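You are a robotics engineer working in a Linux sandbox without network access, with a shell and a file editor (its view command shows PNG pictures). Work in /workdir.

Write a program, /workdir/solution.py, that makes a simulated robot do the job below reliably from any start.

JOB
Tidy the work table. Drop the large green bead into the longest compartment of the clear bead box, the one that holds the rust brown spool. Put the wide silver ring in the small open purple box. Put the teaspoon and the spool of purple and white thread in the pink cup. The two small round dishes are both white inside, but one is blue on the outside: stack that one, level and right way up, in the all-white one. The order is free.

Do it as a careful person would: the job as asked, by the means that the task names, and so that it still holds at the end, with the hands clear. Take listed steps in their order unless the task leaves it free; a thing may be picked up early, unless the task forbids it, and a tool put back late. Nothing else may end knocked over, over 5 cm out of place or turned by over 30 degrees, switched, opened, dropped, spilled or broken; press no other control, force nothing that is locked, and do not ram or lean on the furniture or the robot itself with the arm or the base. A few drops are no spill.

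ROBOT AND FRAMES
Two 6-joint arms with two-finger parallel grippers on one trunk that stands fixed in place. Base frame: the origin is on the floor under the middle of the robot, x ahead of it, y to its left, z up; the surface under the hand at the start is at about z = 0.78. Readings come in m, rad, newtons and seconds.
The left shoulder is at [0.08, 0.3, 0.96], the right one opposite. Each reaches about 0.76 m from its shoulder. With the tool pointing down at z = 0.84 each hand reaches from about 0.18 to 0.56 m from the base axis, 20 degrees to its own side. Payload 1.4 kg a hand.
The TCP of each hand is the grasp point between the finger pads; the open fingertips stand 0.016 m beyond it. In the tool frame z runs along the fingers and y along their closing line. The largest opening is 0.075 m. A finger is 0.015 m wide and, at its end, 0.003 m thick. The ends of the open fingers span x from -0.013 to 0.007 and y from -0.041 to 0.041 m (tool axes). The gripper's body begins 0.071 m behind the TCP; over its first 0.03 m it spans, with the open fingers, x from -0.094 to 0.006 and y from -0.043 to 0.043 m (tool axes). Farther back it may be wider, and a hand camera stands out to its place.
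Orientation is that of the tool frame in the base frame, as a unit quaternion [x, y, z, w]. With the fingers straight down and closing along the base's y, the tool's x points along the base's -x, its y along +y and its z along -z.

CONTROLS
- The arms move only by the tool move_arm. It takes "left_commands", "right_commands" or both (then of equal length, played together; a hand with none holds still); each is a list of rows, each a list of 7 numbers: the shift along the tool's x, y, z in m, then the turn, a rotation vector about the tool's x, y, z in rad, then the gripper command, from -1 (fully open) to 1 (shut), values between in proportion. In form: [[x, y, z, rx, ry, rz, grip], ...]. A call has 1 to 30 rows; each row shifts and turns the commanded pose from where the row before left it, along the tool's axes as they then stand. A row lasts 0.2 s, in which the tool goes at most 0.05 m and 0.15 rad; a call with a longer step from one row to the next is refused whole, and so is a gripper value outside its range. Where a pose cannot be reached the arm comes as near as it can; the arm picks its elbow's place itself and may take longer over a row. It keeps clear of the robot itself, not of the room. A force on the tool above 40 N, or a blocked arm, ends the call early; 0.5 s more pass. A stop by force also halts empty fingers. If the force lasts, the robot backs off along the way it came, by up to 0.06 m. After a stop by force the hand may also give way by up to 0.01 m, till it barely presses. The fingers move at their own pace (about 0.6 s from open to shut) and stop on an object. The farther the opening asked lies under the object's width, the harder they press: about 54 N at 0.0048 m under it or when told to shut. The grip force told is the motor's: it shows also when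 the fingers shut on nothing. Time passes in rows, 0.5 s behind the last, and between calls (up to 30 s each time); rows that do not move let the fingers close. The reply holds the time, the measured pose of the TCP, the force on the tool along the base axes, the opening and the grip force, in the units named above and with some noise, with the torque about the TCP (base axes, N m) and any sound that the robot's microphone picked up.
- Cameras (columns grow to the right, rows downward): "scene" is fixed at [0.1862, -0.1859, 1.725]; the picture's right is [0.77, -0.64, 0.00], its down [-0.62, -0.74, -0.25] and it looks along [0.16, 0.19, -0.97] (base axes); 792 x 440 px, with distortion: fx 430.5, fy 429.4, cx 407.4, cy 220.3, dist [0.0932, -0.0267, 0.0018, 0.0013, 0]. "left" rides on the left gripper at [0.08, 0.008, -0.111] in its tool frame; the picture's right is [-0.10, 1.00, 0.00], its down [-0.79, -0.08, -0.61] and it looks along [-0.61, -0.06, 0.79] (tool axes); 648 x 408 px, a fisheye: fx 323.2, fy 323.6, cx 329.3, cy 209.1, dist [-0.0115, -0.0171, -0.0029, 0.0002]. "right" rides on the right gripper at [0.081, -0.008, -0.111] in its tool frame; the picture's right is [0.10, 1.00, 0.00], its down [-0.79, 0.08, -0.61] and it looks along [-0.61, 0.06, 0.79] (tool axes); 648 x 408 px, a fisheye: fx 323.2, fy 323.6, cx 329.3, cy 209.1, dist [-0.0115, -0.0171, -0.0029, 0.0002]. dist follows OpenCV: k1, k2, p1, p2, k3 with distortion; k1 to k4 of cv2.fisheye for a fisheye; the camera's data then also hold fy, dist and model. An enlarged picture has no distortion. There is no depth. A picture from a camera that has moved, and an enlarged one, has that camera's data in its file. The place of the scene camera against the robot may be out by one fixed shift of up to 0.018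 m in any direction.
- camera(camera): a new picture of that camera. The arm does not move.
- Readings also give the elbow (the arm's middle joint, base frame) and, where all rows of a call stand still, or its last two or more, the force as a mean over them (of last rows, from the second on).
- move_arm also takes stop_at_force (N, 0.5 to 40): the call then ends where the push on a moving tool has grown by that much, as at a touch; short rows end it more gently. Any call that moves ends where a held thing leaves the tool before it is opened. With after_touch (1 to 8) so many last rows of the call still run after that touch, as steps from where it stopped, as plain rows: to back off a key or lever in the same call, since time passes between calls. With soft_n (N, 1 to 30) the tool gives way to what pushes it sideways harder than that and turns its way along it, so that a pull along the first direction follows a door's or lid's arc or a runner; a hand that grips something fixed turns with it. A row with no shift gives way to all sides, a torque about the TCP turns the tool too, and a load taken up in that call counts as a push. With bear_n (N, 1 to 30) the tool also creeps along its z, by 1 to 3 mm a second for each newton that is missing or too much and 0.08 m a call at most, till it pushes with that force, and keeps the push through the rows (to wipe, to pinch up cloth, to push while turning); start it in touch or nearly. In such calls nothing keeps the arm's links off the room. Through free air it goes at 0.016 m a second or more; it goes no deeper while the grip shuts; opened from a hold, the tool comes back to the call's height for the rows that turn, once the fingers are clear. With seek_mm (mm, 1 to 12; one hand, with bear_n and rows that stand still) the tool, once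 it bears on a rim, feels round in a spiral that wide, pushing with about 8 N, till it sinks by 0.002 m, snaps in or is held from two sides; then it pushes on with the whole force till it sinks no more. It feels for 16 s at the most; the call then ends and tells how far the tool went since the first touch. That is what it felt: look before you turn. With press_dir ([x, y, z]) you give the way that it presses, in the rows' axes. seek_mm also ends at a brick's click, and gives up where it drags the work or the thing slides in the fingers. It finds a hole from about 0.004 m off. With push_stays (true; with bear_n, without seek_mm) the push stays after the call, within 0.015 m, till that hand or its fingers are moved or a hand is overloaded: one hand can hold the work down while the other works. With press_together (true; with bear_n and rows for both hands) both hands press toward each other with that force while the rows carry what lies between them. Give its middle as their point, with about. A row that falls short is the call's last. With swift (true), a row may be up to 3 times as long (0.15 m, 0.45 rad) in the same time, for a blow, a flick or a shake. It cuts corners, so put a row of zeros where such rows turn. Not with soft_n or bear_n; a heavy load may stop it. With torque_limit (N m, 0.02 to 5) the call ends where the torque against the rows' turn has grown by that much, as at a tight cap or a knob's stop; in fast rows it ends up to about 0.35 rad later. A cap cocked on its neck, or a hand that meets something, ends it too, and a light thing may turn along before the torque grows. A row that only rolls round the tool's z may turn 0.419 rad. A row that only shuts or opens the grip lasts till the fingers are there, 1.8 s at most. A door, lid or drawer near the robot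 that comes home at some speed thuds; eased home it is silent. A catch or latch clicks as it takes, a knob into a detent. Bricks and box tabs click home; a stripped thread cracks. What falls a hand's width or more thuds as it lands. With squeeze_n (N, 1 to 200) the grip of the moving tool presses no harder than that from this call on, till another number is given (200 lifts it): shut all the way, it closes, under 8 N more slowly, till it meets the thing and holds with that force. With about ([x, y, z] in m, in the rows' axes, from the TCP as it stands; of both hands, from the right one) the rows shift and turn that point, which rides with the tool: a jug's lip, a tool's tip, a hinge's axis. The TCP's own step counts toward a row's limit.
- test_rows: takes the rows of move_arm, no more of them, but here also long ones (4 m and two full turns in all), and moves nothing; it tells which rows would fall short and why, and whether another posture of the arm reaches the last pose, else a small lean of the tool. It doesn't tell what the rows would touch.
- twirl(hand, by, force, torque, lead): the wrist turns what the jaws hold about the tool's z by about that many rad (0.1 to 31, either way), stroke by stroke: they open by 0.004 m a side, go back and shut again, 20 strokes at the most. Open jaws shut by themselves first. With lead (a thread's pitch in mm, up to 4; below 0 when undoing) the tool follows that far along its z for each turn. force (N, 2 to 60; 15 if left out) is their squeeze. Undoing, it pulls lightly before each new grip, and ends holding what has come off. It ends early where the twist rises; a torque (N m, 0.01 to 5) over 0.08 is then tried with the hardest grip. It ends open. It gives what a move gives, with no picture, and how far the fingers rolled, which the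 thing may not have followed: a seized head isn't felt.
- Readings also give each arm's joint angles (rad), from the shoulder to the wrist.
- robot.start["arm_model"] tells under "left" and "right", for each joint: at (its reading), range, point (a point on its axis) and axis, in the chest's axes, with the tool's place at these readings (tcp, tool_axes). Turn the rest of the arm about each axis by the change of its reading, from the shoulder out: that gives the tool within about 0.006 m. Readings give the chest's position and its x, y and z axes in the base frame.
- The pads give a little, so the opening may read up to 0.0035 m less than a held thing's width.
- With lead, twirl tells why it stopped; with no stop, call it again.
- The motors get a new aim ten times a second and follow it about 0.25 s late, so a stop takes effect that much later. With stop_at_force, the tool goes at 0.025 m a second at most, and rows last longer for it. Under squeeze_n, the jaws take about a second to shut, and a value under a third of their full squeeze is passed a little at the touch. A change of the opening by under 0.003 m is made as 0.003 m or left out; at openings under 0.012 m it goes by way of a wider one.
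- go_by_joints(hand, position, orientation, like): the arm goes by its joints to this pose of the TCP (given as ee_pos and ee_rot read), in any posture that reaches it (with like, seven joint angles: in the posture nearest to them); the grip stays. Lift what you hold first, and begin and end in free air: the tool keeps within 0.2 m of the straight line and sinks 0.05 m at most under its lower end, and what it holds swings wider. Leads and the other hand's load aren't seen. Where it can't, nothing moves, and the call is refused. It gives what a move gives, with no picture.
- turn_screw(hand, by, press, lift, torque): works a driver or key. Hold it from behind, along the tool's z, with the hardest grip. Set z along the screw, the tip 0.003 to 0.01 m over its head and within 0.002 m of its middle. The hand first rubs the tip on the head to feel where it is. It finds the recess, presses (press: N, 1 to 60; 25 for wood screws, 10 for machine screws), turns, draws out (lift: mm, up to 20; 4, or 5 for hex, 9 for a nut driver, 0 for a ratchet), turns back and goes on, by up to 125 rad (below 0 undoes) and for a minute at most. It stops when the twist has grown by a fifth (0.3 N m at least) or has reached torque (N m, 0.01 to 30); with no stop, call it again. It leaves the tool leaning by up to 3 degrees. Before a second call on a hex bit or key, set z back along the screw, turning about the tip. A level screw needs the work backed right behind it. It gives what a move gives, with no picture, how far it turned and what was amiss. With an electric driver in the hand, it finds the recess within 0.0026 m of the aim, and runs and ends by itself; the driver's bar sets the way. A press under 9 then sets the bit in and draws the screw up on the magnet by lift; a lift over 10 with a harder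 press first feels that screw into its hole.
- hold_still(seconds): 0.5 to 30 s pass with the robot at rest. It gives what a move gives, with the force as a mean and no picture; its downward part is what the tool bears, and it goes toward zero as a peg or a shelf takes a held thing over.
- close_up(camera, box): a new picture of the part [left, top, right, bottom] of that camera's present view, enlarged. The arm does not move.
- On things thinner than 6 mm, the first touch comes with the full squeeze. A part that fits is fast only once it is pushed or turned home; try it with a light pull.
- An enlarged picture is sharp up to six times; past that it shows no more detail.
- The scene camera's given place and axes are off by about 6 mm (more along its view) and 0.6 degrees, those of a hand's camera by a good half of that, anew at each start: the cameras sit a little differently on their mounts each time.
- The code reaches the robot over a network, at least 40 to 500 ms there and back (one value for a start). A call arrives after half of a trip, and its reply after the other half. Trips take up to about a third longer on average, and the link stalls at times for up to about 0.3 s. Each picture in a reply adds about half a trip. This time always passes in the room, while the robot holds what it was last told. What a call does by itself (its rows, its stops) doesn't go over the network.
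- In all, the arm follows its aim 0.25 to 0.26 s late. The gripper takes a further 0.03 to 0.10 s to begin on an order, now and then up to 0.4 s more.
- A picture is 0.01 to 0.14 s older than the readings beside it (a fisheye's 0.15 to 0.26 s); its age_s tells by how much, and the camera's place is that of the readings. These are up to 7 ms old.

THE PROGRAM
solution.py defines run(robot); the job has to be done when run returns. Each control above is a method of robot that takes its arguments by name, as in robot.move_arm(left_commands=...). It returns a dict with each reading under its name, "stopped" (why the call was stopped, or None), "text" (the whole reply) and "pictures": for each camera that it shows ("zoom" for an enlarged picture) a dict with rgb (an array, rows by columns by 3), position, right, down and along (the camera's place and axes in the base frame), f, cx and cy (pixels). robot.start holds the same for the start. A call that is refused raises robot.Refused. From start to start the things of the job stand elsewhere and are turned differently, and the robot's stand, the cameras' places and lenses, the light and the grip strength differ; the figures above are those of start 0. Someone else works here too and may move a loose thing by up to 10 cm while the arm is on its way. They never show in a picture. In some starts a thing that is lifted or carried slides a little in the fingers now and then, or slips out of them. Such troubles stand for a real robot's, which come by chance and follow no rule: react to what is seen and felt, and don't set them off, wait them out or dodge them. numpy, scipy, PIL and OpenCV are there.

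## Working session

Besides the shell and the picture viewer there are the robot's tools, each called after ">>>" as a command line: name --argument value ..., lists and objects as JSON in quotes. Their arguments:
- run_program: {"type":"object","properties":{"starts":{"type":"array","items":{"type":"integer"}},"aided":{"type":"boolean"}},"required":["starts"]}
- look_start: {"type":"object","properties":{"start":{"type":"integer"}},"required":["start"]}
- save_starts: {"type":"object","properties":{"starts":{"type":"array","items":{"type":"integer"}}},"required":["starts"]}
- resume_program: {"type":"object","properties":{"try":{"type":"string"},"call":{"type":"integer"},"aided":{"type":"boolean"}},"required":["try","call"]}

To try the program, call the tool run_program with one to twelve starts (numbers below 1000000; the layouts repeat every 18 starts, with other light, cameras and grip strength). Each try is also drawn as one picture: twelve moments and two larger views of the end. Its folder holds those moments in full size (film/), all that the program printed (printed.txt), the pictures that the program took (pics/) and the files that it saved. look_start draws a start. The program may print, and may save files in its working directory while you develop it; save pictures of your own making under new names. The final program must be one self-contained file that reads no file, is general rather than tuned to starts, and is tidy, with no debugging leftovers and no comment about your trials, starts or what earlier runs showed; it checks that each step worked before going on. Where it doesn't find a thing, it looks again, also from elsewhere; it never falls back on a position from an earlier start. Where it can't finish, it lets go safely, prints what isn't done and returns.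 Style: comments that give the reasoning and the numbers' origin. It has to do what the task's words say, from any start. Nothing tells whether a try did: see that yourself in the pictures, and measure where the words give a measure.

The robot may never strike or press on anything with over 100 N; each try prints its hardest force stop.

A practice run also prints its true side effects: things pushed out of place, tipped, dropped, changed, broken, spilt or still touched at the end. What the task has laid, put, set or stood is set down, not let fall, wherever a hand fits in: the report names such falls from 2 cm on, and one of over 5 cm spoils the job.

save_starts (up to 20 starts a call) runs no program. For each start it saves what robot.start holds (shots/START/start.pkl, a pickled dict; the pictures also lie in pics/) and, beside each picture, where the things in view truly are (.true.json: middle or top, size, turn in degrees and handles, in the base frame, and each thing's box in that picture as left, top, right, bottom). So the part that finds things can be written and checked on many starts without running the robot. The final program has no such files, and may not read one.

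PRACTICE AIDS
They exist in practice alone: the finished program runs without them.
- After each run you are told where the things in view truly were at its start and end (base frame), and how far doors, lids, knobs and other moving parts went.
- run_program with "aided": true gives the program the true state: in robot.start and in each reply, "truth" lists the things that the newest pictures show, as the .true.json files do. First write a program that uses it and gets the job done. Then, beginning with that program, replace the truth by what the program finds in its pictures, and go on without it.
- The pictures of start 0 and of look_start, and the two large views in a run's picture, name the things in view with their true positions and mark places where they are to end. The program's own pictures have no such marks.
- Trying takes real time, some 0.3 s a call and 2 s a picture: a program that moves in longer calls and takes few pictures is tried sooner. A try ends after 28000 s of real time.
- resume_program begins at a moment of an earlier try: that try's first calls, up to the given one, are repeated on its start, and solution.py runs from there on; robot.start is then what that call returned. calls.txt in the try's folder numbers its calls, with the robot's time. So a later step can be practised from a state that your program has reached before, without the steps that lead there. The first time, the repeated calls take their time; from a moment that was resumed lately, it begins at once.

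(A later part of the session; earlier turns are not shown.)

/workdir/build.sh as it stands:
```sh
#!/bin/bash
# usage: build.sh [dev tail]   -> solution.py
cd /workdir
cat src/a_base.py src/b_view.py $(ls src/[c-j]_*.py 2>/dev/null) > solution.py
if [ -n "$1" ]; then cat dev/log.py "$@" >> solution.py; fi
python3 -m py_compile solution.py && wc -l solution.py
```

```bash
cd /workdir && cat src/e_jobs.py
```

```text
# ------------------------------------------------------------------ the five jobs

HEADINGS = rad(np.arange(-180, 180, 15))
SLANTS = rad([-25, -10, 0, 8, 14, 20, 27, 34, 40])      # of the fingers along a long thing
NO_PLACE = -1000.0                  # the score of a hold in which a thing cannot go into its goal
# The way down to a thing on the table: a look from far, one from just over it, and a last stop.
FROM_ABOVE = [0.105 * UP, 0.036 * UP, 0.01 * UP]


class Options:
    """Tool poses to choose from. Costs are reckoned in millimetres of lost clearance. The hand
    comes by the stops of way, and leaves to go; both are given as offsets from the pose."""

    def __init__(self, tcps, axes, cost, way, go=0.06 * UP):
        self.tcps, self.axes, self.cost = tcps, axes, cost
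        *self.way, self.go = (np.broadcast_to(offset, tcps.shape) for offset in (*way, go))

    def __getitem__(self, index):
        return Options(self.tcps[index], self.axes[index], self.cost[index], [stop[index] for stop in self.way], self.go[index])

    def course(self, arm):
        """The postures at all stops of the way in, at the pose, and at the end of the way out."""
        return np.array([arm.kin.solve(self.tcps + offset, self.axes) for offset in (*self.way, 0, self.go)])


def pinch(points, axes, depth):
    """The TCPs that bring these points between the pads, with the fingers' lowest corner depth below."""
    x, z = grid(np.arange(-0.03, 0.0061, 0.001), np.arange(TIP - 0.025, TIP + 1e-6, 0.001))
    pad = np.stack([x, 0 * x, z], -1)[x >= np.interp(-z, -FINGER[:, 0], FINGER[:, 1]) - 1e-6]
    heights = axes[:, 2] @ pad.T
    heights -= heights.min(1, keepdims=True) + depth
    weights = np.exp(-(heights / 0.0012) ** 2 - ((pad - [0, 0, TIP]) ** 2).sum(1) / 0.02 ** 2)
    return points - apply(axes, weights @ pad / weights.sum(1, keepdims=True))


def round_about(point, depth, cost_of_tilt):
    """Grasps from above of a thing that is round about the vertical through this point."""
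    heading, tilt = grid(HEADINGS, rad([-24, -12, 0, 12, 24, 34]))
    axes = tool_axes(heading, tilt)
    return Options(pinch(point, axes, depth), axes, cost_of_tilt * np.abs(tilt), FROM_ABOVE)


def slanting(toward, camera, slant, aside):
    """Tool axes for a long thing that lies along toward: the fingers slant that way and lean
    aside round it; the camera is ahead of them (1) or behind them (-1)."""
    return turn(aside[:, None] * toward) @ tool_axes(heading_of(toward) + np.pi * (camera > 0), -camera * slant)


def lowered(held, axes, own_point, places, floor):
    """The TCPs that bring a point of the held thing over these places, and its lowest point to floor."""
    tcps = places - axes @ held.at(own_point)
    tcps[:, 2] = floor - (axes[:, 2] @ held.at(held.shape.points).T).min(1)
    return tcps


def hanging(direction, heading, lean, aside):
    """Tool axes that point a direction of the tool's x-z plane down, with the fingers toward
    heading; its upper end then leans back toward the hand by lean, and sideways by aside."""
    tilt = np.arctan2(direction[0], direction[2])
    heading = heading + np.pi * (tilt < 0)
    return turn(aside[:, None] * level(heading)) @ tool_axes(heading, tilt - np.sign(tilt) * lean)


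def room_in_cup(cup, points):
    """How far inside the cup's wall these points are; ample for those above its rim."""
    own = cup.own(points)
    inside = np.interp(own[..., 2], [CUP_FLOOR, CUP_HEIGHT], CUP_INSIDE) - np.hypot(own[..., 0], own[..., 1])
    return np.where(own[..., 2] < CUP_HEIGHT + 0.01, inside, 1.0).min(-1)


def slid(bench, arm, views, pivot, shifts, swings):
    """The held thing as the views show it, if it has slid in the plane of the pads by about
    one of these shifts along it and turned by about one of these swings round its point pivot."""
    thing, axes = arm.carried(), arm.pose[1]
    along, across, lever = thing.axes[:, 0], np.cross(axes[:, 1], thing.axes[:, 0]), thing.middle - pivot
    guesses = [thing.moved(a * along + b * across + turn(swing * axes[:, 1]) @ lever - lever, swing * axes[:, 1])
               for a, b, swing in zip(*grid(shifts, [-0.004, 0, 0.004], swings))]
    ways = ANY_WAY[[0, 2, 4]]
    return best_fit(guesses, views, np.hstack([ways[:, :3] @ axes.T, ways[:, 3:] @ axes.T]), bench.besides(thing.name))


class Job:
    """One thing and where it goes."""
    name = goal = None
    opening = width = None      # fingers apart on the way in; least and most reading on the thing
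    squeeze = 25                # newtons
    looks = 2                   # at so many stops of the way to the goal the hand looks
    watched = False             # whether the other hand then looks on from the side
    after = ()                  # what has to be in the goal first
    elevations = (1.4, 0.9, 0.9)    # of the looks that check the outcome

    def grasps(self, thing):
        raise NotImplementedError

    def places(self, bench, held):
        raise NotImplementedError

    def least_score(self, bench):
        """With no better score for its place, the thing is rather laid out anew and taken again."""
        return NO_PLACE

    def in_hand(self, bench, arm, view, beside):
        """The held thing as the hand's view and the views from beside show it; None if they do not."""
        return None

    def sees_goal(self, bench, views):
        return bench.follow_up(self.goal, views)

    def resting(self, bench, views):
        """The thing as these views show it in its goal; None if it is not rightly there."""
        raise NotImplementedError


class BeadJob(Job):
    name, goal, opening, width = "bead", "bead box", 0.036, (0.009, 0.021)

    def grasps(self, thing):
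        return round_about(thing.middle, 0.006, 6)

    def places(self, bench, held):
        """As deep in the free half of the compartment as the fingers fit. The box is far off,
        so the hand leans over its front rows."""
        case = bench.things[self.goal]
        heading, tilt, roll, along, fall = grid(rad(np.arange(-60, 61, 15)), rad(np.arange(20, 71, 7)),
                                                rad(np.arange(-120, 121, 20)), [0.04, 0.065], np.arange(0.012, 0.046, 0.004))
        axes = tool_axes(heading, tilt, roll)
        places = case.at(np.stack([along, np.full_like(along, CELL_Y), 0 * along], -1))
        tcps = lowered(held, axes, held.shape.middle, places, case.position[2] + 0.002 + fall)
        over = 0.045 * UP - 0.02 * axes[:, :, 2]
        return Options(tcps, axes, 500 * fall + 60 * np.abs(along - 0.06), [over, 0.35 * over], over)

    def resting(self, bench, views):
        case = bench.things[self.goal]
        floor = case.at(np.array([0, CELL_Y, 0.002]))
        half = np.abs(case.axes[:2, :2]) @ [CASE_HALF[0], CELL_HALF]
        for thing in candidates(self.name, views, floor[:2] - half, floor[:2] + half, lambda points: floor[2], []):
            x, y, _ = case.own(thing.middle)
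            if abs(y - CELL_Y) < CELL_HALF and abs(x) < CASE_HALF[0]:
                return thing
        return None


class RingJob(Job):
    name, goal, opening, width = "ring", "purple box", 0.047, (0.022, 0.032)

    def grasps(self, thing):
        # The ring is 6 mm high, so the fingertips go right down to the table.
        return round_about(thing.middle - 0.0015 * UP, 0.003, 10)

    def places(self, bench, held):
        box = bench.things[self.goal]
        heading, tilt, roll, fall = grid(HEADINGS, rad([0, 12, 24, 34]), rad(np.arange(-180, 180, 45)), [0.005, 0.008, 0.012, 0.016])
        axes = tool_axes(heading, tilt, roll)
        slant = np.arccos(np.clip(axes[:, 2] @ held.axes[:, 2], -1, 1))
        tcps = lowered(held, axes, held.shape.middle, box.position, box.position[2] + BOX_FLOOR + fall)
        return Options(tcps, axes, 1200 * fall + 10 * slant, [0.075 * UP, 0.03 * UP, 0.01 * UP])

    def resting(self, bench, views):
        box = bench.things[self.goal]
        floor = box.at(BOX_FLOOR * UP)
        for thing in candidates(self.name, views, floor[:2] - 0.04, floor[:2] + 0.04, lambda points: floor[2], []):
            if np.abs(box.own(thing.middle)[:2]).max() < 0.035:
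                return thing
        return None


class DishJob(Job):
    """The dish is wider than the fingers open, so it is pinched by its wall, one finger in it and one under it."""
    name, goal, opening, width, squeeze = "blue dish", "white dish", 0.017, (0.0008, 0.015), 45
    SLOPE = rad(42)
    NESTED = 0.011              # how much higher it stands in the other dish

    def grasps(self, thing):
        heading, roll = grid(rad(np.arange(-180, 180, 7.5)), rad([-90, 90]))
        axes = thing.axes @ tool_axes(heading, np.pi / 2 - self.SLOPE, roll)
        rim, back = thing.at(0.0225 * UP - 0.0535 * level(heading)), -axes[:, :, 2]
        # The pads widen toward -x, so their middle is 4 mm that way.
        return Options(rim + axes @ [0.004, 0, -0.004], axes, 0 * heading,
                       [0.07 * back + 0.04 * UP, 0.04 * back, 0.012 * back], 0.04 * UP)

    def places(self, bench, held):
        under = bench.things[self.goal]
        axes = turn(rad(np.arange(-180, 180, 7.5))[:, None] * UP) @ held.axes.T
        tcps = under.position + (self.NESTED + 0.003) * UP - axes @ held.position
        return Options(tcps, axes, np.zeros(len(axes)), [0.06 * UP, 0.025 * UP, 0.01 * UP], -0.04 * axes[:, :, 2])

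    def in_hand(self, bench, arm, view, beside):
        dish = fit_rim(arm.carried(), [view])
        return dish if dish.contrast > 0.45 else None

    def sees_goal(self, bench, views):
        """The upper dish hides the lower one, so the stack is known by its rim's height."""
        old = bench.things[self.goal].position
        for rim in candidates(self.name, views, old[:2] - STRAYING, old[:2] + STRAYING, lambda points: old[2] + self.NESTED, []):
            rim = fit_rim(rim, views)
            if rim.contrast > 0.45 and abs(rim.position[2] - old[2] - self.NESTED) < 0.006:
                if np.linalg.norm((rim.position - old)[:2]) > 0.02:
                    bench.things[self.goal] = Thing(self.goal, rim.position - self.NESTED * UP, np.eye(3))
                return True
        return bench.follow_up(self.goal, views)

    def resting(self, bench, views):
        nested = bench.things[self.goal].position + self.NESTED * UP
        dish = fit_rim(Thing(self.name, nested, np.eye(3)), views)
        off, level_enough = dish.position - nested, dish.axes[2, 2] > np.cos(rad(6))
        return dish if dish.contrast > 0.45 and level_enough and np.hypot(*off[:2]) < 0.012 and abs(off[2]) < 0.006 else None


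class SpoolJob(Job):
    """The spool is longer than the cup is wide. It is taken near one end with the fingers slanting
    along it, so that it can be stood up in the cup without the hand lying flat."""
    name, goal, opening, width, watched = "spool", "cup", 0.056, (0.03, 0.042), True
    elevations = (1.0, 1.0, 1.0)    # from straight above one looks through its core

    def grasps(self, thing):
        if abs(thing.axes[2, 0]) > 0.7:     # it has come to stand on end
            return round_about(thing.middle + 0.031 * UP, 0.007, 0)
        end, from_middle, camera, slant, aside = grid([-1, 1], [0.0, 0.025, 0.031], [-1, 1], SLANTS, rad([-20, -10, 0, 10, 20]))
        toward = end[:, None] * thing.axes[:, 0]        # from the fingers to the end that goes down
        axes = slanting(toward, camera, slant, aside)
        tcps = pinch(thing.middle - from_middle[:, None] * toward, axes, 0.010)
        return Options(tcps, axes, 10 * np.abs(aside) + 300 * np.abs(from_middle - 0.025) + 20 * np.maximum(0.3 - slant, 0), FROM_ABOVE)

    def places(self, bench, held):
        cup = bench.things[self.goal]
        end = np.sign(held.axes[:, 0] @ (held.middle - [0, 0, TIP / 2]))
        heading, lean, aside, fall = grid(HEADINGS, rad([-6, 0, 6, 12]), rad([-8, 0, 8]), [0.003, 0.007, 0.012, 0.018, 0.026, 0.035])
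        axes = hanging(end * held.axes[:, 0], heading, lean, aside)
        foot = held.shape.middle + [end * SPOOL_HALF, 0, 0]
        tcps = lowered(held, axes, foot, cup.position, cup.position[2] + CUP_FLOOR + fall)
        room = room_in_cup(cup, in_base(tcps, axes, held.at(held.shape.points)))
        cost = 700 * fall + 30 * np.hypot(lean, aside) + 3000 * np.maximum(0.003 - room, 0)
        at_rim = (CUP_HEIGHT - CUP_FLOOR - fall)[:, None] * UP
        return Options(tcps, axes, cost, [at_rim + 0.03 * UP, at_rim + 0.008 * UP, at_rim - 0.016 * UP, 0.015 * UP])[room > 0]

    def least_score(self, bench):
        return NO_PLACE if self.name in bench.laid_anew else -16        # that of a fall of 2.5 cm

    def in_hand(self, bench, arm, view, beside):
        spool = slid(bench, arm, [view, *beside[-1:]], arm.pose[0], [-0.012, 0, 0.012], rad(np.arange(-40, 41, 8)))
        return spool if spool.contrast > FAIR else None

    def resting(self, bench, views):
        """Its top stands out of the cup; its foot is as nearly under that as the wall allows."""
        cup = bench.things[self.goal]
        guesses = [Thing("spool's top", cup.at(np.array([x, y, CUP_FLOOR + 2 * SPOOL_HALF])), np.eye(3))
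                   for x, y in zip(*grid(*[np.arange(-0.03, 0.031, 0.0075)] * 2))]
        top = best_fit(guesses, views, ANY_WAY[:3], [])
        x, y, z = cup.own(top.position)
        if top.contrast < FAIR or np.hypot(x, y) > 0.036 or not 0.085 < z < 0.11:
            return None
        foot = cup.at(np.array([x, y, 0]) * min(1, 0.007 / (np.hypot(x, y) + 1e-9)) + CUP_FLOOR * UP)
        along = unit(top.position - foot)
        axes = turn(heading_of(along) * UP) @ turn([0, -np.arcsin(along[2]), 0])
        return Thing(self.name, top.position - axes @ [SPOOL_HALF, 0, SPOOL_RADIUS], axes)


class SpoonJob(Job):
    """The spoon goes in bowl first beside the spool, and is held slantwise like it. It would tip the light cup if that were empty."""
    name, goal, opening, width, watched, looks = "spoon", "cup", 0.028, (0.002, 0.013), True, 4
    after = ("spool",)
    elevations = (0.8, 0.8, 1.2)
    POINT = np.array([0.07, 0, 0.011])      # the bowl's tip

    def grasps(self, thing):
        along, camera, slant, aside = grid([-0.018, -0.026, -0.034], [-1, 1], SLANTS, rad([-10, 0, 10]))
        axes = slanting(thing.axes[:, 0], camera, slant, aside)
        points = thing.at(np.stack([along, 0 * along, np.full_like(along, 0.005)], -1))
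        return Options(pinch(points, axes, 0.005) - 0.001 * UP, axes, 25 * np.abs(aside) - 150 * along + 20 * np.maximum(0.1 - slant, 0), FROM_ABOVE)

    def places(self, bench, held):
        """The bowl goes down by the wall, beyond the spool (side 1) or on the hand's side of it."""
        cup, spool = bench.things[self.goal], bench.things["spool"]
        heading, lean, side, fall = grid(HEADINGS, rad([-10, -5, 0, 5, 10, 15]), [-1, 1], [0.012, 0.018, 0.026, 0.035])
        axes = hanging(held.axes[:, 0], heading, lean, 0 * lean)
        outward = side[:, None] * level(heading)
        # The bowl is 9 mm deep, and its middle 23 mm from its tip.
        radius = np.interp(CUP_FLOOR + fall + 0.023, [CUP_FLOOR, CUP_HEIGHT], CUP_INSIDE) - 0.009
        tcps = lowered(held, axes, np.array([0.047, 0, 0.007]), cup.position + radius[:, None] * outward, cup.position[2] + CUP_FLOOR + fall)
        # Where the spool leans, and where the handle would push its top aside, is the worse side.
        leans = outward @ (spool.middle + np.sign(spool.axes[2, 0]) * SPOOL_HALF * spool.axes[:, 0] - cup.position)
        cost = 400 * fall + 3 * (side < 0) + 500 * (leans + np.maximum(leans + SPOOL_RADIUS - radius + 0.06 * np.tan(side * lean), 0))
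        # The point passes the spool's top far out, and only then, just over the rim, comes inward.
        out = (CUP_INSIDE[1] - 0.005 - ((tcps + axes @ held.at(self.POINT) - cup.position) * outward).sum(1))[:, None] * outward
        at_rim = (CUP_HEIGHT - CUP_FLOOR - fall)[:, None] * UP
        over, back = at_rim + 0.04 * UP + out, -level(heading)
        # The first two stops are off to the side, so that the watching hand sees what lies behind the spoon.
        way = [over + 0.05 * back, over + 0.025 * back, over, at_rim + 0.008 * UP + out, at_rim - 0.002 * UP + 0.5 * out, 0.5 * at_rim]
        return Options(tcps, axes, cost, way, 0.06 * UP - 0.03 * axes[:, :, 2])

    def in_hand(self, bench, arm, view, beside):
        if len(beside) < 3:
            return None
        spoon = slid(bench, arm, beside[-1:], arm.pose[0], [-0.014, -0.007, 0, 0.007, 0.014], rad(np.arange(-45, 46, 2.5)))
        return spoon if spoon.contrast > 0.3 else None

    def resting(self, bench, views):
        cup, guesses = bench.things[self.goal], []
        for heading, lean, back in zip(*grid(rad(np.arange(-180, 180, 7.5)), rad(np.arange(0, 41, 4)), [-0.018, 0.0, 0.018])):
            axes = turn(heading * UP) @ turn([0, np.pi / 2 + lean, 0])
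            tip = cup.at((CUP_FLOOR + 0.003) * UP) + back * level(heading)
            guesses.append(Thing("spoon's handle", tip - axes @ self.POINT, axes))
        handle = best_fit(guesses, views, ANY_WAY[:5], bench.besides(self.name))
        spoon = Thing(self.name, handle.position, handle.axes)
        return spoon if handle.contrast > 0.3 and -0.01 < room_in_cup(cup, spoon.at(self.POINT)[None]) < 0.04 else None


# Small things first; the spool before the spoon, which then fills the gap that is left.
JOBS = [BeadJob(), RingJob(), DishJob(), SpoolJob(), SpoonJob()]


# ------------------------------------------------------------------ choosing poses

def rate(bench, arm, options, opening, skip=(), held=None, held_skip=()):
    """A score for each option: room round the hand and in the joints, less its cost."""
    course = options.course(arm)
    slack = arm.slack(course).min(0)
    plain = np.where((slack > 0.04) & ~arm.shuns(course[0]), 25 * np.minimum(slack, 0.22) - options.cost, -np.inf)
    scores = np.full(len(plain), -np.inf)
    order = np.argsort(-plain)[:np.isfinite(plain).sum()]
    for first in range(0, len(order), 300):
        some = order[first:first + 300]
        if plain[some[0]] < scores.max() - 8:   # the rest could hardly catch up
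            break
        fingers, rest = np.full(len(some), 0.008), np.full(len(some), 0.025)
        for q in np.roll(course[::-1], -1, axis=0):     # the pose itself first, as it rules out the most
            now = bench.clearances(arm, q[some], opening, skip)
            fingers, rest = np.minimum(fingers, now[0]), np.minimum(rest, now[1])
            if held is not None:
                rest = np.minimum(rest, 0.006 + bench.load_clearance(arm, held, q[some], held_skip) * 4)
            keep = (fingers > 0.0015) & (rest > 0.004)
            some, fingers, rest = some[keep], fingers[keep], rest[keep]
            if not len(some):
                break
        scores[some] = plain[some] + 1200 * (fingers - 0.008) + 500 * (rest - 0.025)
    return scores


def plan_place(bench, arm, job, held, stop=None):
    """Score and best pose to let go in. If the hand is at a stop of its way there, it would rather stay on that way."""
    options = job.places(bench, held)
    if stop is not None:
        tcp, axes = arm.pose
        options.cost = (options.cost + 12 * np.linalg.norm(turn_between(axes, options.axes), axis=1)
                        + 200 * np.linalg.norm(options.tcps + options.way[stop] - tcp, axis=1))
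    # The dish's lower finger has to go right down to the other dish's wall.
    skip = (job.name, job.goal) if isinstance(job, DishJob) else (job.name,)
    scores = rate(bench, arm, options, job.width[1] + 0.006, skip, held, (job.name, job.goal, *job.after))
    least = job.least_score(bench) if stop is None else NO_PLACE
    return (scores.max(), options[scores.argmax()]) if (scores > least).any() else (-np.inf, None)


def plan_grasp(bench, job):
    """Score, arm and grasp that do best for both taking the thing and putting it down. The score
    is minus infinity if the grasp only serves to lay the thing out anew."""
    thing, best, plan = bench.things[job.name], -np.inf, (-np.inf, None, None)
    options = job.grasps(thing)
    for arm in bench.arms:
        scores, tried = rate(bench, arm, options, job.opening, (job.name,)), []
        for k in np.argsort(-scores):
            if scores[k] + 6 <= best or len(tried) == 24:       # no place scores over 6
                break
            held = thing.into(options.tcps[k], options.axes[k])
            # Grasps that hold the thing alike would be put down alike.
            mark = np.append(held.axes[:, 0 if thing.shape.period else 2] * thing.shape.radius, held.middle)
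            if all(np.linalg.norm(mark - earlier) > 0.004 for earlier in tried):
                tried.append(mark)
                place = plan_place(bench, arm, job, held)[0]
                if scores[k] + max(place, job.least_score(bench)) > best:
                    best, plan = scores[k] + max(place, job.least_score(bench)), (scores[k] + place, arm, options[k])
    return plan


def plan_laying(bench, arm, job):
    """A pose in which to lay the held thing down again: where it was taken or, if it cannot be
    taken to its goal from there, on free table nearby and turned so that it can."""
    def prospect(option):
        bench.things[job.name] = held.out_of(option.tcps, option.axes)
        score = plan_grasp(bench, job)[0]
        del bench.things[job.name]
        return score

    tcp, axes, held = arm.taken_at
    back = Options(tcp[None], axes[None], np.zeros(1), FROM_ABOVE)[0]
    if np.isfinite(prospect(back)):
        return back
    x, y, swing = grid(*[np.arange(-0.16, 0.161, 0.04)] * 2, rad(np.arange(-180, 180, 30)))
    tcps = tcp + np.stack([x, y, np.full_like(x, TABLE - bench.ground(held.out_of(tcp, axes).middle))], -1)
    turned = turn(swing[:, None] * UP) @ axes
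    points = in_base(tcps, turned, held.at(held.shape.points))
    room = np.minimum(bench.distance(points), TRUNK(points) - 0.04).min(1)
    options = Options(tcps, turned, 20 * np.hypot(x, y) - 200 * np.minimum(room, 0.07), FROM_ABOVE)
    fitting = (room > 0.025) & (bench.ground(points).max(1) == TABLE)
    scores = np.full(len(x), -np.inf)
    scores[fitting] = rate(bench, arm, options[fitting], job.opening)
    # The best spot for each way of turning it.
    spots = [np.where(swing == angle, scores, -np.inf).argmax() for angle in np.unique(swing[np.isfinite(scores)])]
    return max([options[k] for k in spots], key=prospect, default=back)
```

```bash
cd /workdir && cat src/f_work.py; cat dev/full.py; cat tv.sh; cat ed.py
```

```text
# ------------------------------------------------------------------ taking and putting

def holds(arm):
    return arm.opening > 0.0008     # shut on nothing the fingers read zero


def check_grip(arm):
    if not holds(arm):
        raise Setback(f"the {arm.held.name} has left the fingers")


def approach(bench, arm, option):
    """Travel to the first stop of the way in. False if the robot would not go the whole course."""
    course = option.course(arm)
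    return bench.travel(arm, course[0], course[1:])


def take(bench, job):
    """Take the job's thing and lift it. Returns the arm that holds it."""
    for _ in range(8):
        bench.park(*bench.arms)
        _, arm, grasp = plan_grasp(bench, job)
        if grasp is None:
            raise Setback(f"no hand can take the {job.name} where it lies")
        before = dict(bench.things)
        arm.set_opening(job.opening)
        if not approach(bench, arm, grasp):
            continue
        views = [arm.look()]
        bench.notice_changes(views)
        if not bench.follow_up(job.name, views) and not bench.find_again(job.name):
            raise Setback(f"the {job.name} is nowhere to be seen")
        if arm.ahead and all(apart(before[name], bench.things[name]) < 0.01 for name in before):
            break
    else:
        raise Setback(f"no hand gets to the {job.name}")
    planned = before[job.name]

    def aim():      # the grasp moves along with the thing
        now = bench.things[job.name]
        swing = now.axes @ planned.axes.T
        if np.linalg.norm(turn_between(planned.axes, now.axes)) > 0.3 or apart(planned, now) > 0.015:
            raise Setback(f"the {job.name} is not where it was")
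        return now.middle + swing @ (grasp.tcps - planned.middle), swing @ grasp.axes

    tcp, axes = aim()
    arm.advance(tcp + grasp.way[1], axes, 0.07)
    if not bench.follow_up(job.name, [arm.look()]):
        raise Setback(f"the {job.name} is not where it was")
    tcp, axes = aim()
    if not all(arm.advance(tcp + offset, axes, 0.04) for offset in (*grasp.way[1:], 0)):
        raise Setback(f"something is in the way to the {job.name}")
    arm.set_opening(0.0, job.squeeze)
    if not job.width[0] < arm.opening < job.width[1]:
        raise Setback(f"the fingers have not closed on the {job.name}")
    # Closing centres the thing between the pads; along them it is where the hand has got to.
    arm.held = bench.things.pop(job.name).into(tcp + axes @ ((arm.pose[0] - tcp) @ axes * [1, 0, 1]), axes)
    arm.taken_at, arm.way_back = (tcp, axes, arm.held), [tcp + grasp.go]
    arm.come_out()
    check_grip(arm)
    return arm


def look_on(bench, watcher, beside):
    """Add a view of the watching hand to its earlier ones. It has not moved, so bare metal shows as what has changed."""
    beside.append(bench.look(watcher))
    if len(beside) > 2:
        beside[-1].take_changes_for("silver", beside[:2])


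def close_in(bench, arm, job, place, beside):
    """At the first stops of the way to the goal, see how the goal stands and how the thing is held,
    and mend the plan. Returns the place, or None if the hand has to come anew."""
    for stop in range(job.looks):
        if stop and not arm.advance(place.tcps + place.way[stop], place.axes):
            return None
        check_grip(arm)
        view = arm.look()
        if beside:
            look_on(bench, bench.other(arm), beside)
        elif job.watched and not stop:      # a hand's own camera sees a long thing end on
            ahead, over_goal = place.axes[:, 2], bench.things[job.goal].position + 0.11 * UP
            beside += bench.look_at(over_goal, 0.6, [bench.other(arm)], [ahead, -ahead])
        was, now = arm.carried(), job.in_hand(bench, arm, view, beside)
        if now is not None:
            arm.held = now.into(*arm.pose)
        bench.notice_changes([view, *beside[-1:]])
        if not stop and not bench.follow_up(job.goal, [view, *beside]):
            if not bench.find_again(job.goal):
                raise Setback(f"the {job.goal} is nowhere to be seen")
            return None
        place = plan_place(bench, arm, job, arm.held, stop)[1]
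        # At the last stop the thing is too near its goal for more than a small correction.
        if place is None or stop == job.looks - 1 and apart(was, arm.carried()) > 0.012:
            return None
        if np.linalg.norm(place.tcps + place.way[stop] - arm.pose[0]) > 0.03 or np.linalg.norm(turn_between(arm.pose[1], place.axes)) > 0.6:
            return None
        if not arm.advance(place.tcps + place.way[stop], place.axes):
            return None
    return place


def put(bench, arm, job):
    """Carry the held thing to its goal and set it down. Returns the views of the watching hand."""
    for _ in range(8):
        arm.come_out()
        bench.park(bench.other(arm))
        place, beside = plan_place(bench, arm, job, arm.held)[1], []
        if place is None:
            break
        if not approach(bench, arm, place):
            continue
        place = close_in(bench, arm, job, place, beside)
        if place is not None and all(arm.advance(place.tcps + offset, place.axes, 0.04) for offset in place.way[job.looks:]):
            arm.advance(place.tcps, place.axes, 0.03)       # if it stops short here, it rests already
            check_grip(arm)
            let_go(bench, arm, place.tcps + place.go)
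            return beside
    raise Setback(f"the {job.name} cannot be put down as it is held")


def let_go(bench, arm, way_out):
    arm.set_opening(arm.opening + 0.009)
    bench.things[arm.held.name], arm.held, arm.way_back = arm.carried(), None, [way_out]
    arm.come_out()


def lay_down(bench, arm):
    """Set the held thing down on a spot from which it can be taken anew, or else right under the hand."""
    bench.park(bench.other(arm))
    job = next(job for job in JOBS if job.name == arm.held.name)
    any(approach(bench, arm, plan_laying(bench, arm, job)) for _ in range(3))
    bench.laid_anew.add(job.name)
    arm.look()
    (tcp, axes), thing = arm.kin.pose(arm.intended), arm.carried()
    drop = thing.at(thing.shape.points)[:, 2].min() - bench.ground(thing.middle) - 0.002
    for rest in (0.04, 0.025, 0.01, 0.0):
        if rest < drop and not arm.advance(tcp - (drop - rest) * UP, axes):
            break
    let_go(bench, arm, arm.pose[0] - 0.04 * axes[:, 2] + 0.02 * UP)


def clear_hands(bench):
    """Take the hands out from among the things, empty, and park them."""
    for _ in range(3):
        try:
            for arm in bench.arms:
                if arm.held:
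                    arm.send([STILL] * 3)           # lets the fingers shut if the thing is gone
                    if not holds(arm):
                        bench.things[arm.held.name], arm.held = arm.carried(), None
                if not arm.held and arm.asked_opening == 0:
                    arm.set_opening(arm.opening + 0.012)
                arm.come_out()
                if arm.held:
                    lay_down(bench, arm)
            bench.park(*bench.arms)
            return
        except Setback as setback:
            print(f"Setback: {setback}.")


def is_done(bench, job, beside=()):
    """Whether the job's thing rests in its goal, by the watching hand's view or else by looks from two or three sides."""
    looks = bench.look_round(bench.things[job.goal].middle, job.elevations)
    if len(beside) > 2:
        bench.park(bench.other(beside[0].arm))
        look_on(bench, beside[0].arm, beside)
        looks = itertools.chain([beside[-1:]], looks)
    for views in looks:
        thing = job.resting(bench, views) if job.sees_goal(bench, views) else None
        if thing is not None:
            bench.things[job.name], bench.inside[job.name] = thing, job.goal
            return True
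    return False


def do(bench, job):
    """Up to five goes at one job. Returns what is amiss with it, or None once it is seen to be done."""
    if any(name not in bench.inside for name in job.after):
        return f"it has to go in after the {job.after[0]}"
    amiss = None
    for arm in bench.arms:
        arm.shunned = []
    for _ in range(5):
        try:
            if job.goal not in bench.things and not bench.find_again(job.goal):
                return f"the {job.goal} is nowhere to be seen"
            if (amiss or job.name not in bench.things) and not bench.find_again(job.name):
                # It is not on the table, so it may be in its goal after all.
                return None if bench.find_again(job.goal) and is_done(bench, job) else "it is nowhere to be seen"
            if is_done(bench, job, put(bench, take(bench, job), job)):
                return None
            amiss = f"it is not seen to rest in the {job.goal}"
        except Setback as setback:
            amiss = str(setback)
        print(f"Setback with the {job.name}: {amiss}.")
        clear_hands(bench)
    return amiss


def run(robot):
    bench = Bench(robot)
    amiss = {job: "it was not begun" for job in JOBS}
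    try:
        bench.survey()
        for name in {name for job in JOBS for name in (job.name, job.goal)} - set(bench.things):
            bench.find_again(name)      # before any hand goes down, since it could be in the way
        for job in 2 * JOBS:            # what fails at first gets a second turn
            if amiss[job]:
                amiss[job] = do(bench, job)
    except Setback as setback:
        print(f"Setback: {setback}.")
    clear_hands(bench)
    for job in JOBS:
        print(f"Not done: the {job.name} in the {job.goal}; {amiss[job]}." if amiss[job] else f"The {job.name} is in the {job.goal}.")
TRACE = open('trace.txt', 'w')
NAMES={'large green ceramic bead':'bead','wide silver ring':'ring','flat bracelet box':'purple box','long cell of the bead box':'bead box','bead spoon':'spoon','weighing cup':'cup','spool of purple and white waxed thread':'spool','dish for finished pieces':'blue dish','trinket dish':'white dish'}
DEV = {}
def tr(*a):
    R = DEV['R']; t = next((l[3]['t'] for l in LOG[::-1] if l[0] != 'note' and 't' in l[3]), 0)
    pics = sum(l[0] == 'camera' for l in LOG)
    print('%3d p%d %5.1f' % (R.n, pics, t), *a, file=TRACE, flush=True)
def mm(v): return '(' + ' '.join('%.1f' % (1000 * x) for x in v) + ')'
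def vs_truth(th):
    T = {NAMES.get(k): v for k, v in DEV['R'].truth.items()}
    p = th.at(np.array([0, CELL_Y, 0])) if th.name == 'bead box' else th.middle
    s = '%s %s c%.2f s%.2f' % (th.name, p.round(3), th.contrast, th.seen)
    if th.name in T:
        t = T[th.name]; P = th.shape.period
        s += ' err' + mm(p - np.array(t.get('centre') or t['top']))
        if P: s += ' %.0f' % np.degrees((heading_of(th.axes[:, 0]) - rad(t['yaw']) + P / 2) % P - P / 2)
    return s
def wrap_fn(owner, name, after=None, before=None):
    f = owner[name] if isinstance(owner, dict) else getattr(owner, name)
    def g(*a, **k):
        if before: before(*a, **k)
        t0 = time.process_time()
        try: r = f(*a, **k)
        except Setback as e:
            if not getattr(e, 'told', 0): tr('SETBACK in', name, e); e.told = 1
            raise
        DEV['dt'] = time.process_time() - t0
        if after: after(r, *a, **k)
        return r
    if isinstance(owner, dict): owner[name] = g
    else: setattr(owner, name, g)
def posetext(tcp, axes):
    z = axes[:, 2]
    return '%s h%d t%d camz%+.0f' % (tcp.round(3), np.degrees(heading_of(z)), np.degrees(np.arccos(np.clip(-z[2], -1, 1))), 1000 * (axes @ CAMERA_SEAT)[2])
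def snap(bench):
    return dict(things={n: (t.position, t.axes) for n, t in bench.things.items()},
                held={a.name: (a.held.name, a.held.position, a.held.axes) for a in bench.arms if a.held})
def after_survey(r, b):
    for th in b.things.values(): tr('survey', vs_truth(th))
    pickle.dump(dict(cal=[(a.offsets, a.mount, a.kin.shift) for a in b.arms], slabs=[s and vars(s) for s in (b.mat, b.scale)], clutter=b.clutter.astype(np.float32), **snap(b)), open('bench.pkl', 'wb'))
G = globals()
wrap_fn(Bench, '__init__', lambda r, b, robot: DEV.update(B=b))
wrap_fn(Bench, 'survey', after_survey)
wrap_fn(Bench, 'follow_up', lambda r, b, n, *a, **k: tr('follow_up', r, vs_truth(b.things[n]) if n in b.things else n))
wrap_fn(Bench, 'find_again', lambda r, b, n: tr('found', r, vs_truth(b.things[n]) if n in b.things else n), lambda b, n, *a: tr('find_again', n))
wrap_fn(Bench, 'travel', lambda r, b, a, g, *x: r or tr('NO WAY', a.name, posetext(*a.kin.pose(g))))
wrap_fn(Arm, 'look', lambda r, a: a.grain and (note('play', r.play), tr('  look', a.name[0], mm(a.pose[0] - a.kin.pose(a.read_angles + a.offsets)[0]))), lambda a: note('state', snap(DEV['B'])))
wrap_fn(Arm, 'advance', lambda r, a, *x, **k: tr('  adv' if r else 'BLOCKED', a.name[0], mm(a.miss), 'lead', mm(a.command[0] - a.kin.pose(a.aim)[0]), 'z%.4f' % a.pose[0][2], 'F', np.round(a.readings[a.name + '_ft_force'])))
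wrap_fn(Arm, 'allows', lambda r, a, p: r or tr('DISALLOWED', a.name, posetext(*a.kin.pose(p[-1])), LOG[-1][3].get('text', '')[:200].replace(chr(10), ' ')))
wrap_fn(Arm, 'set_opening', lambda r, a, *x, **k: tr('  opening', a.name[0], x, a.opening, a.readings[a.name + '_grip_force'], a.pose[0].round(4)))
wrap_fn(G, 'plan_grasp', lambda r, b, j, *a: tr('GRASP' if not any(x.held for x in b.arms) else '  prospect', j.name, '%.0f' % r[0], r[1] and r[1].name, r[1] and posetext(r[2].tcps, r[2].axes), 'cpu%.0f' % DEV['dt']))
def after_place(r, b, arm, j, held, *a):
    if arm.held is held and r[1] is not None:
        th = held.out_of(r[1].tcps, r[1].axes)
        tr('PLACE', j.name, '%.0f' % r[0], posetext(r[1].tcps, r[1].axes), 'low%.3f' % th.at(th.shape.points)[:, 2].min(), 'held', mm(held.middle), held.axes[:, 0].round(2), held.axes[:, 2].round(2), 'c%.2f' % held.contrast, 'open', arm.opening, vs_truth(arm.carried()).split('err')[-1])
wrap_fn(G, 'plan_place', after_place)
wrap_fn(G, 'is_done', lambda r, b, j, *a: tr('DONE', j.name, r, vs_truth(b.things[j.name]) if j.name in b.things else ''))
for n_ in ('take', 'put', 'lay_down', 'close_in'): wrap_fn(G, n_)
_run = run
def run(robot):
    def body(R):
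        DEV['R'] = R; _run(R)
    dev_run(robot, body)

def before_let_go(bench, arm, *a):
    if DEV['R'].truth: DEV['R'].camera(camera=arm.name)
    th = arm.carried()
    tr('RELEASE', vs_truth(th), 'low%.3f' % th.at(th.shape.points)[:, 2].min(), 'tilt', DEV['R'].truth.get({v: k for k, v in NAMES.items()}[th.name], {}).get('tilt'))
wrap_fn(G, 'let_go', None, before_let_go)
def in_hand_after(r, j, b, arm, v, beside):
    if r is not None: tr('HOLD', 'moved %.1f' % (1000 * apart(arm.carried(), r)), 'turn %.1f' % np.degrees(np.linalg.norm(turn_between(arm.carried().axes, r.axes))), vs_truth(r), 'tilt %.0f' % np.degrees(np.arccos(r.axes[2, 2])), DEV['R'].truth.get({v: k for k, v in NAMES.items()}[r.name], {}).get('tilt'))
    elif j.name != 'spoon' or len(beside) > 2: tr('HOLD unseen', j.name)
for c_ in (DishJob, SpoolJob, SpoonJob): wrap_fn(c_, 'in_hand', in_hand_after)
wrap_fn(Bench, 'notice_changes', lambda r, b, *a: [tr('NOTICED', vs_truth(t)) for n, t in b.things.items() if t is not DEV['nb'].get(n)], lambda b, *a: DEV.update(nb=dict(b.things)))
#!/bin/bash
f=$(ls runs/$1*/trace.txt | head -1)
sed -n "/${2:-GRASP}/,/${3:-zzzz}/p" $f | grep -v -E "  adv|  look|  opening . \\(0.0[0-7][0-9]|${X:-zzzz}" | cut -c1-${W:-170}
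def sub(f,a,b,n=1):
    f='/workdir/'+f; s=open(f).read(); assert s.count(a)==n,(f,a,s.count(a)); open(f,'w').write(s.replace(a,b))
def between(f,a,b,new):
    f='/workdir/'+f; s=open(f).read(); i=s.index(a); j=s.index(b,i) if b else len(s); open(f,'w').write(s[:i]+new+s[j:])
```

```bash
cd /workdir && ./build.sh && ls runs | tail -20
```

```text
1968 solution.py
003_start15
004_start10
004_start15
004_start2
007_start0
007_start2
007_start7
007_start9
008_start0
009_start0
010_start12
010_start16
010_start2
010_start7
011_start7
012_start7
013_start12
013_start16
013_start2
013_start7
```

>>> run_program --starts '[16]'

```text
start 16: the program ran to its end; ended at 423 s after 241 calls; force stops 0; side effects: none; picture: runs/014_start16/film.png
truly, at the start (base frame, m): large green ceramic bead middle [0.383, -0.016, 0.787], turned -50.0 degrees; long cell of the bead box top [0.61, 0.05, 0.786], turned -90.0 degrees; wide silver ring middle [0.324, 0.167, 0.783], turned -6.0 degrees; flat bracelet box middle [0.244, 0.176, 0.793], turned -98.0 degrees; bead spoon middle [0.228, 0.013, 0.787], turned 84.0 degrees; weighing cup middle [0.371, -0.103, 0.818], turned 13.0 degrees; spool of purple and white waxed thread middle [0.259, -0.117, 0.799], turned 135.0 degrees; dish for finished pieces middle [0.608, -0.235, 0.814], turned -90.0 degrees; trinket dish middle [0.26, -0.262, 0.792], turned 37.0 degrees; bead scale tare button middle [0.504, -0.29, 0.803], slid to -0.0 (shut 0.0, open 0.002); bead scale middle [0.59, -0.235, 0.793], turned -90.0 degrees; start key of the UV lamp middle [0.565, 0.475, 0.869], slid to -0.0 (shut 0.0, open 0.002); silver flower link middle [0.559, 0.149, 0.789], turned -114.0 degrees; silver flower link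 middle [0.572, 0.156, 0.788], turned -42.0 degrees; silver flower link middle [0.569, 0.145, 0.788], turned -70.0 degrees; silver flower link middle [0.558, 0.135, 0.787], turned -48.0 degrees
truly, at the end (base frame, m): large green ceramic bead middle [0.617, -0.013, 0.793], turned -158.0 degrees; long cell of the bead box top [0.61, 0.05, 0.786], turned -90.0 degrees; wide silver ring middle [0.245, 0.174, 0.786], turned -21.0 degrees; flat bracelet box middle [0.244, 0.176, 0.793], turned -98.0 degrees; bead spoon middle [0.362, -0.072, 0.852], turned -77.0 degrees; weighing cup middle [0.371, -0.103, 0.818], turned 13.0 degrees; spool of purple and white waxed thread middle [0.37, -0.107, 0.829], turned 61.0 degrees; dish for finished pieces middle [0.259, -0.261, 0.803], turned 4.0 degrees; trinket dish middle [0.26, -0.262, 0.792], turned 36.0 degrees; lid middle [0.515, -0.59, 0.874], turned -90.0 degrees; jar of wooden beads middle [0.515, -0.59, 0.829], turned -90.0 degrees; start key of the ultrasonic cleaner middle [0.533, -0.44, 0.831], slid to -0.0 (shut 0.0, open 0.002); lid middle [0.515, -0.685, 0.874], turned -90.0 degrees; start key of the UV lamp middle [0.565, 0.475, 0.869], slid to -0.0 (shut 0.0, open 0.002); mould of pink resin gel middle [0.505, 0.65, 0.788], turned -90.0 degrees; jar of turquoise glass beads middle [0.515, -0.685, 0.829], turned -90.0 degrees
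truly, parts that move: bead scale tare button slides from 0 (shut) to 2 (open) mm: -0 at the start, -0 to -0 on the way, -0 at the end; start key of the UV lamp slides from 0 (shut) to 2 (open) mm: -0 at the start, -0 to -0 on the way, -0 at the end; lid of the ultrasonic cleaner turns from 0 (shut) to 102 (open) degrees: -0 at the start, -0 to -0 on the way, -0 at the end; start key of the ultrasonic cleaner slides from 0 (shut) to 2 (open) mm: -0 at the start, -0 to -0 on the way, -0 at the end; tray of the UV lamp slides from 0 (shut) to 92 (open) mm: 0 at the start, 0 to 0 on the way, 0 at the end
The bead is in the bead box.
The ring is in the purple box.
The blue dish is in the white dish.
The spool is in the cup.
The spoon is in the cup.
```

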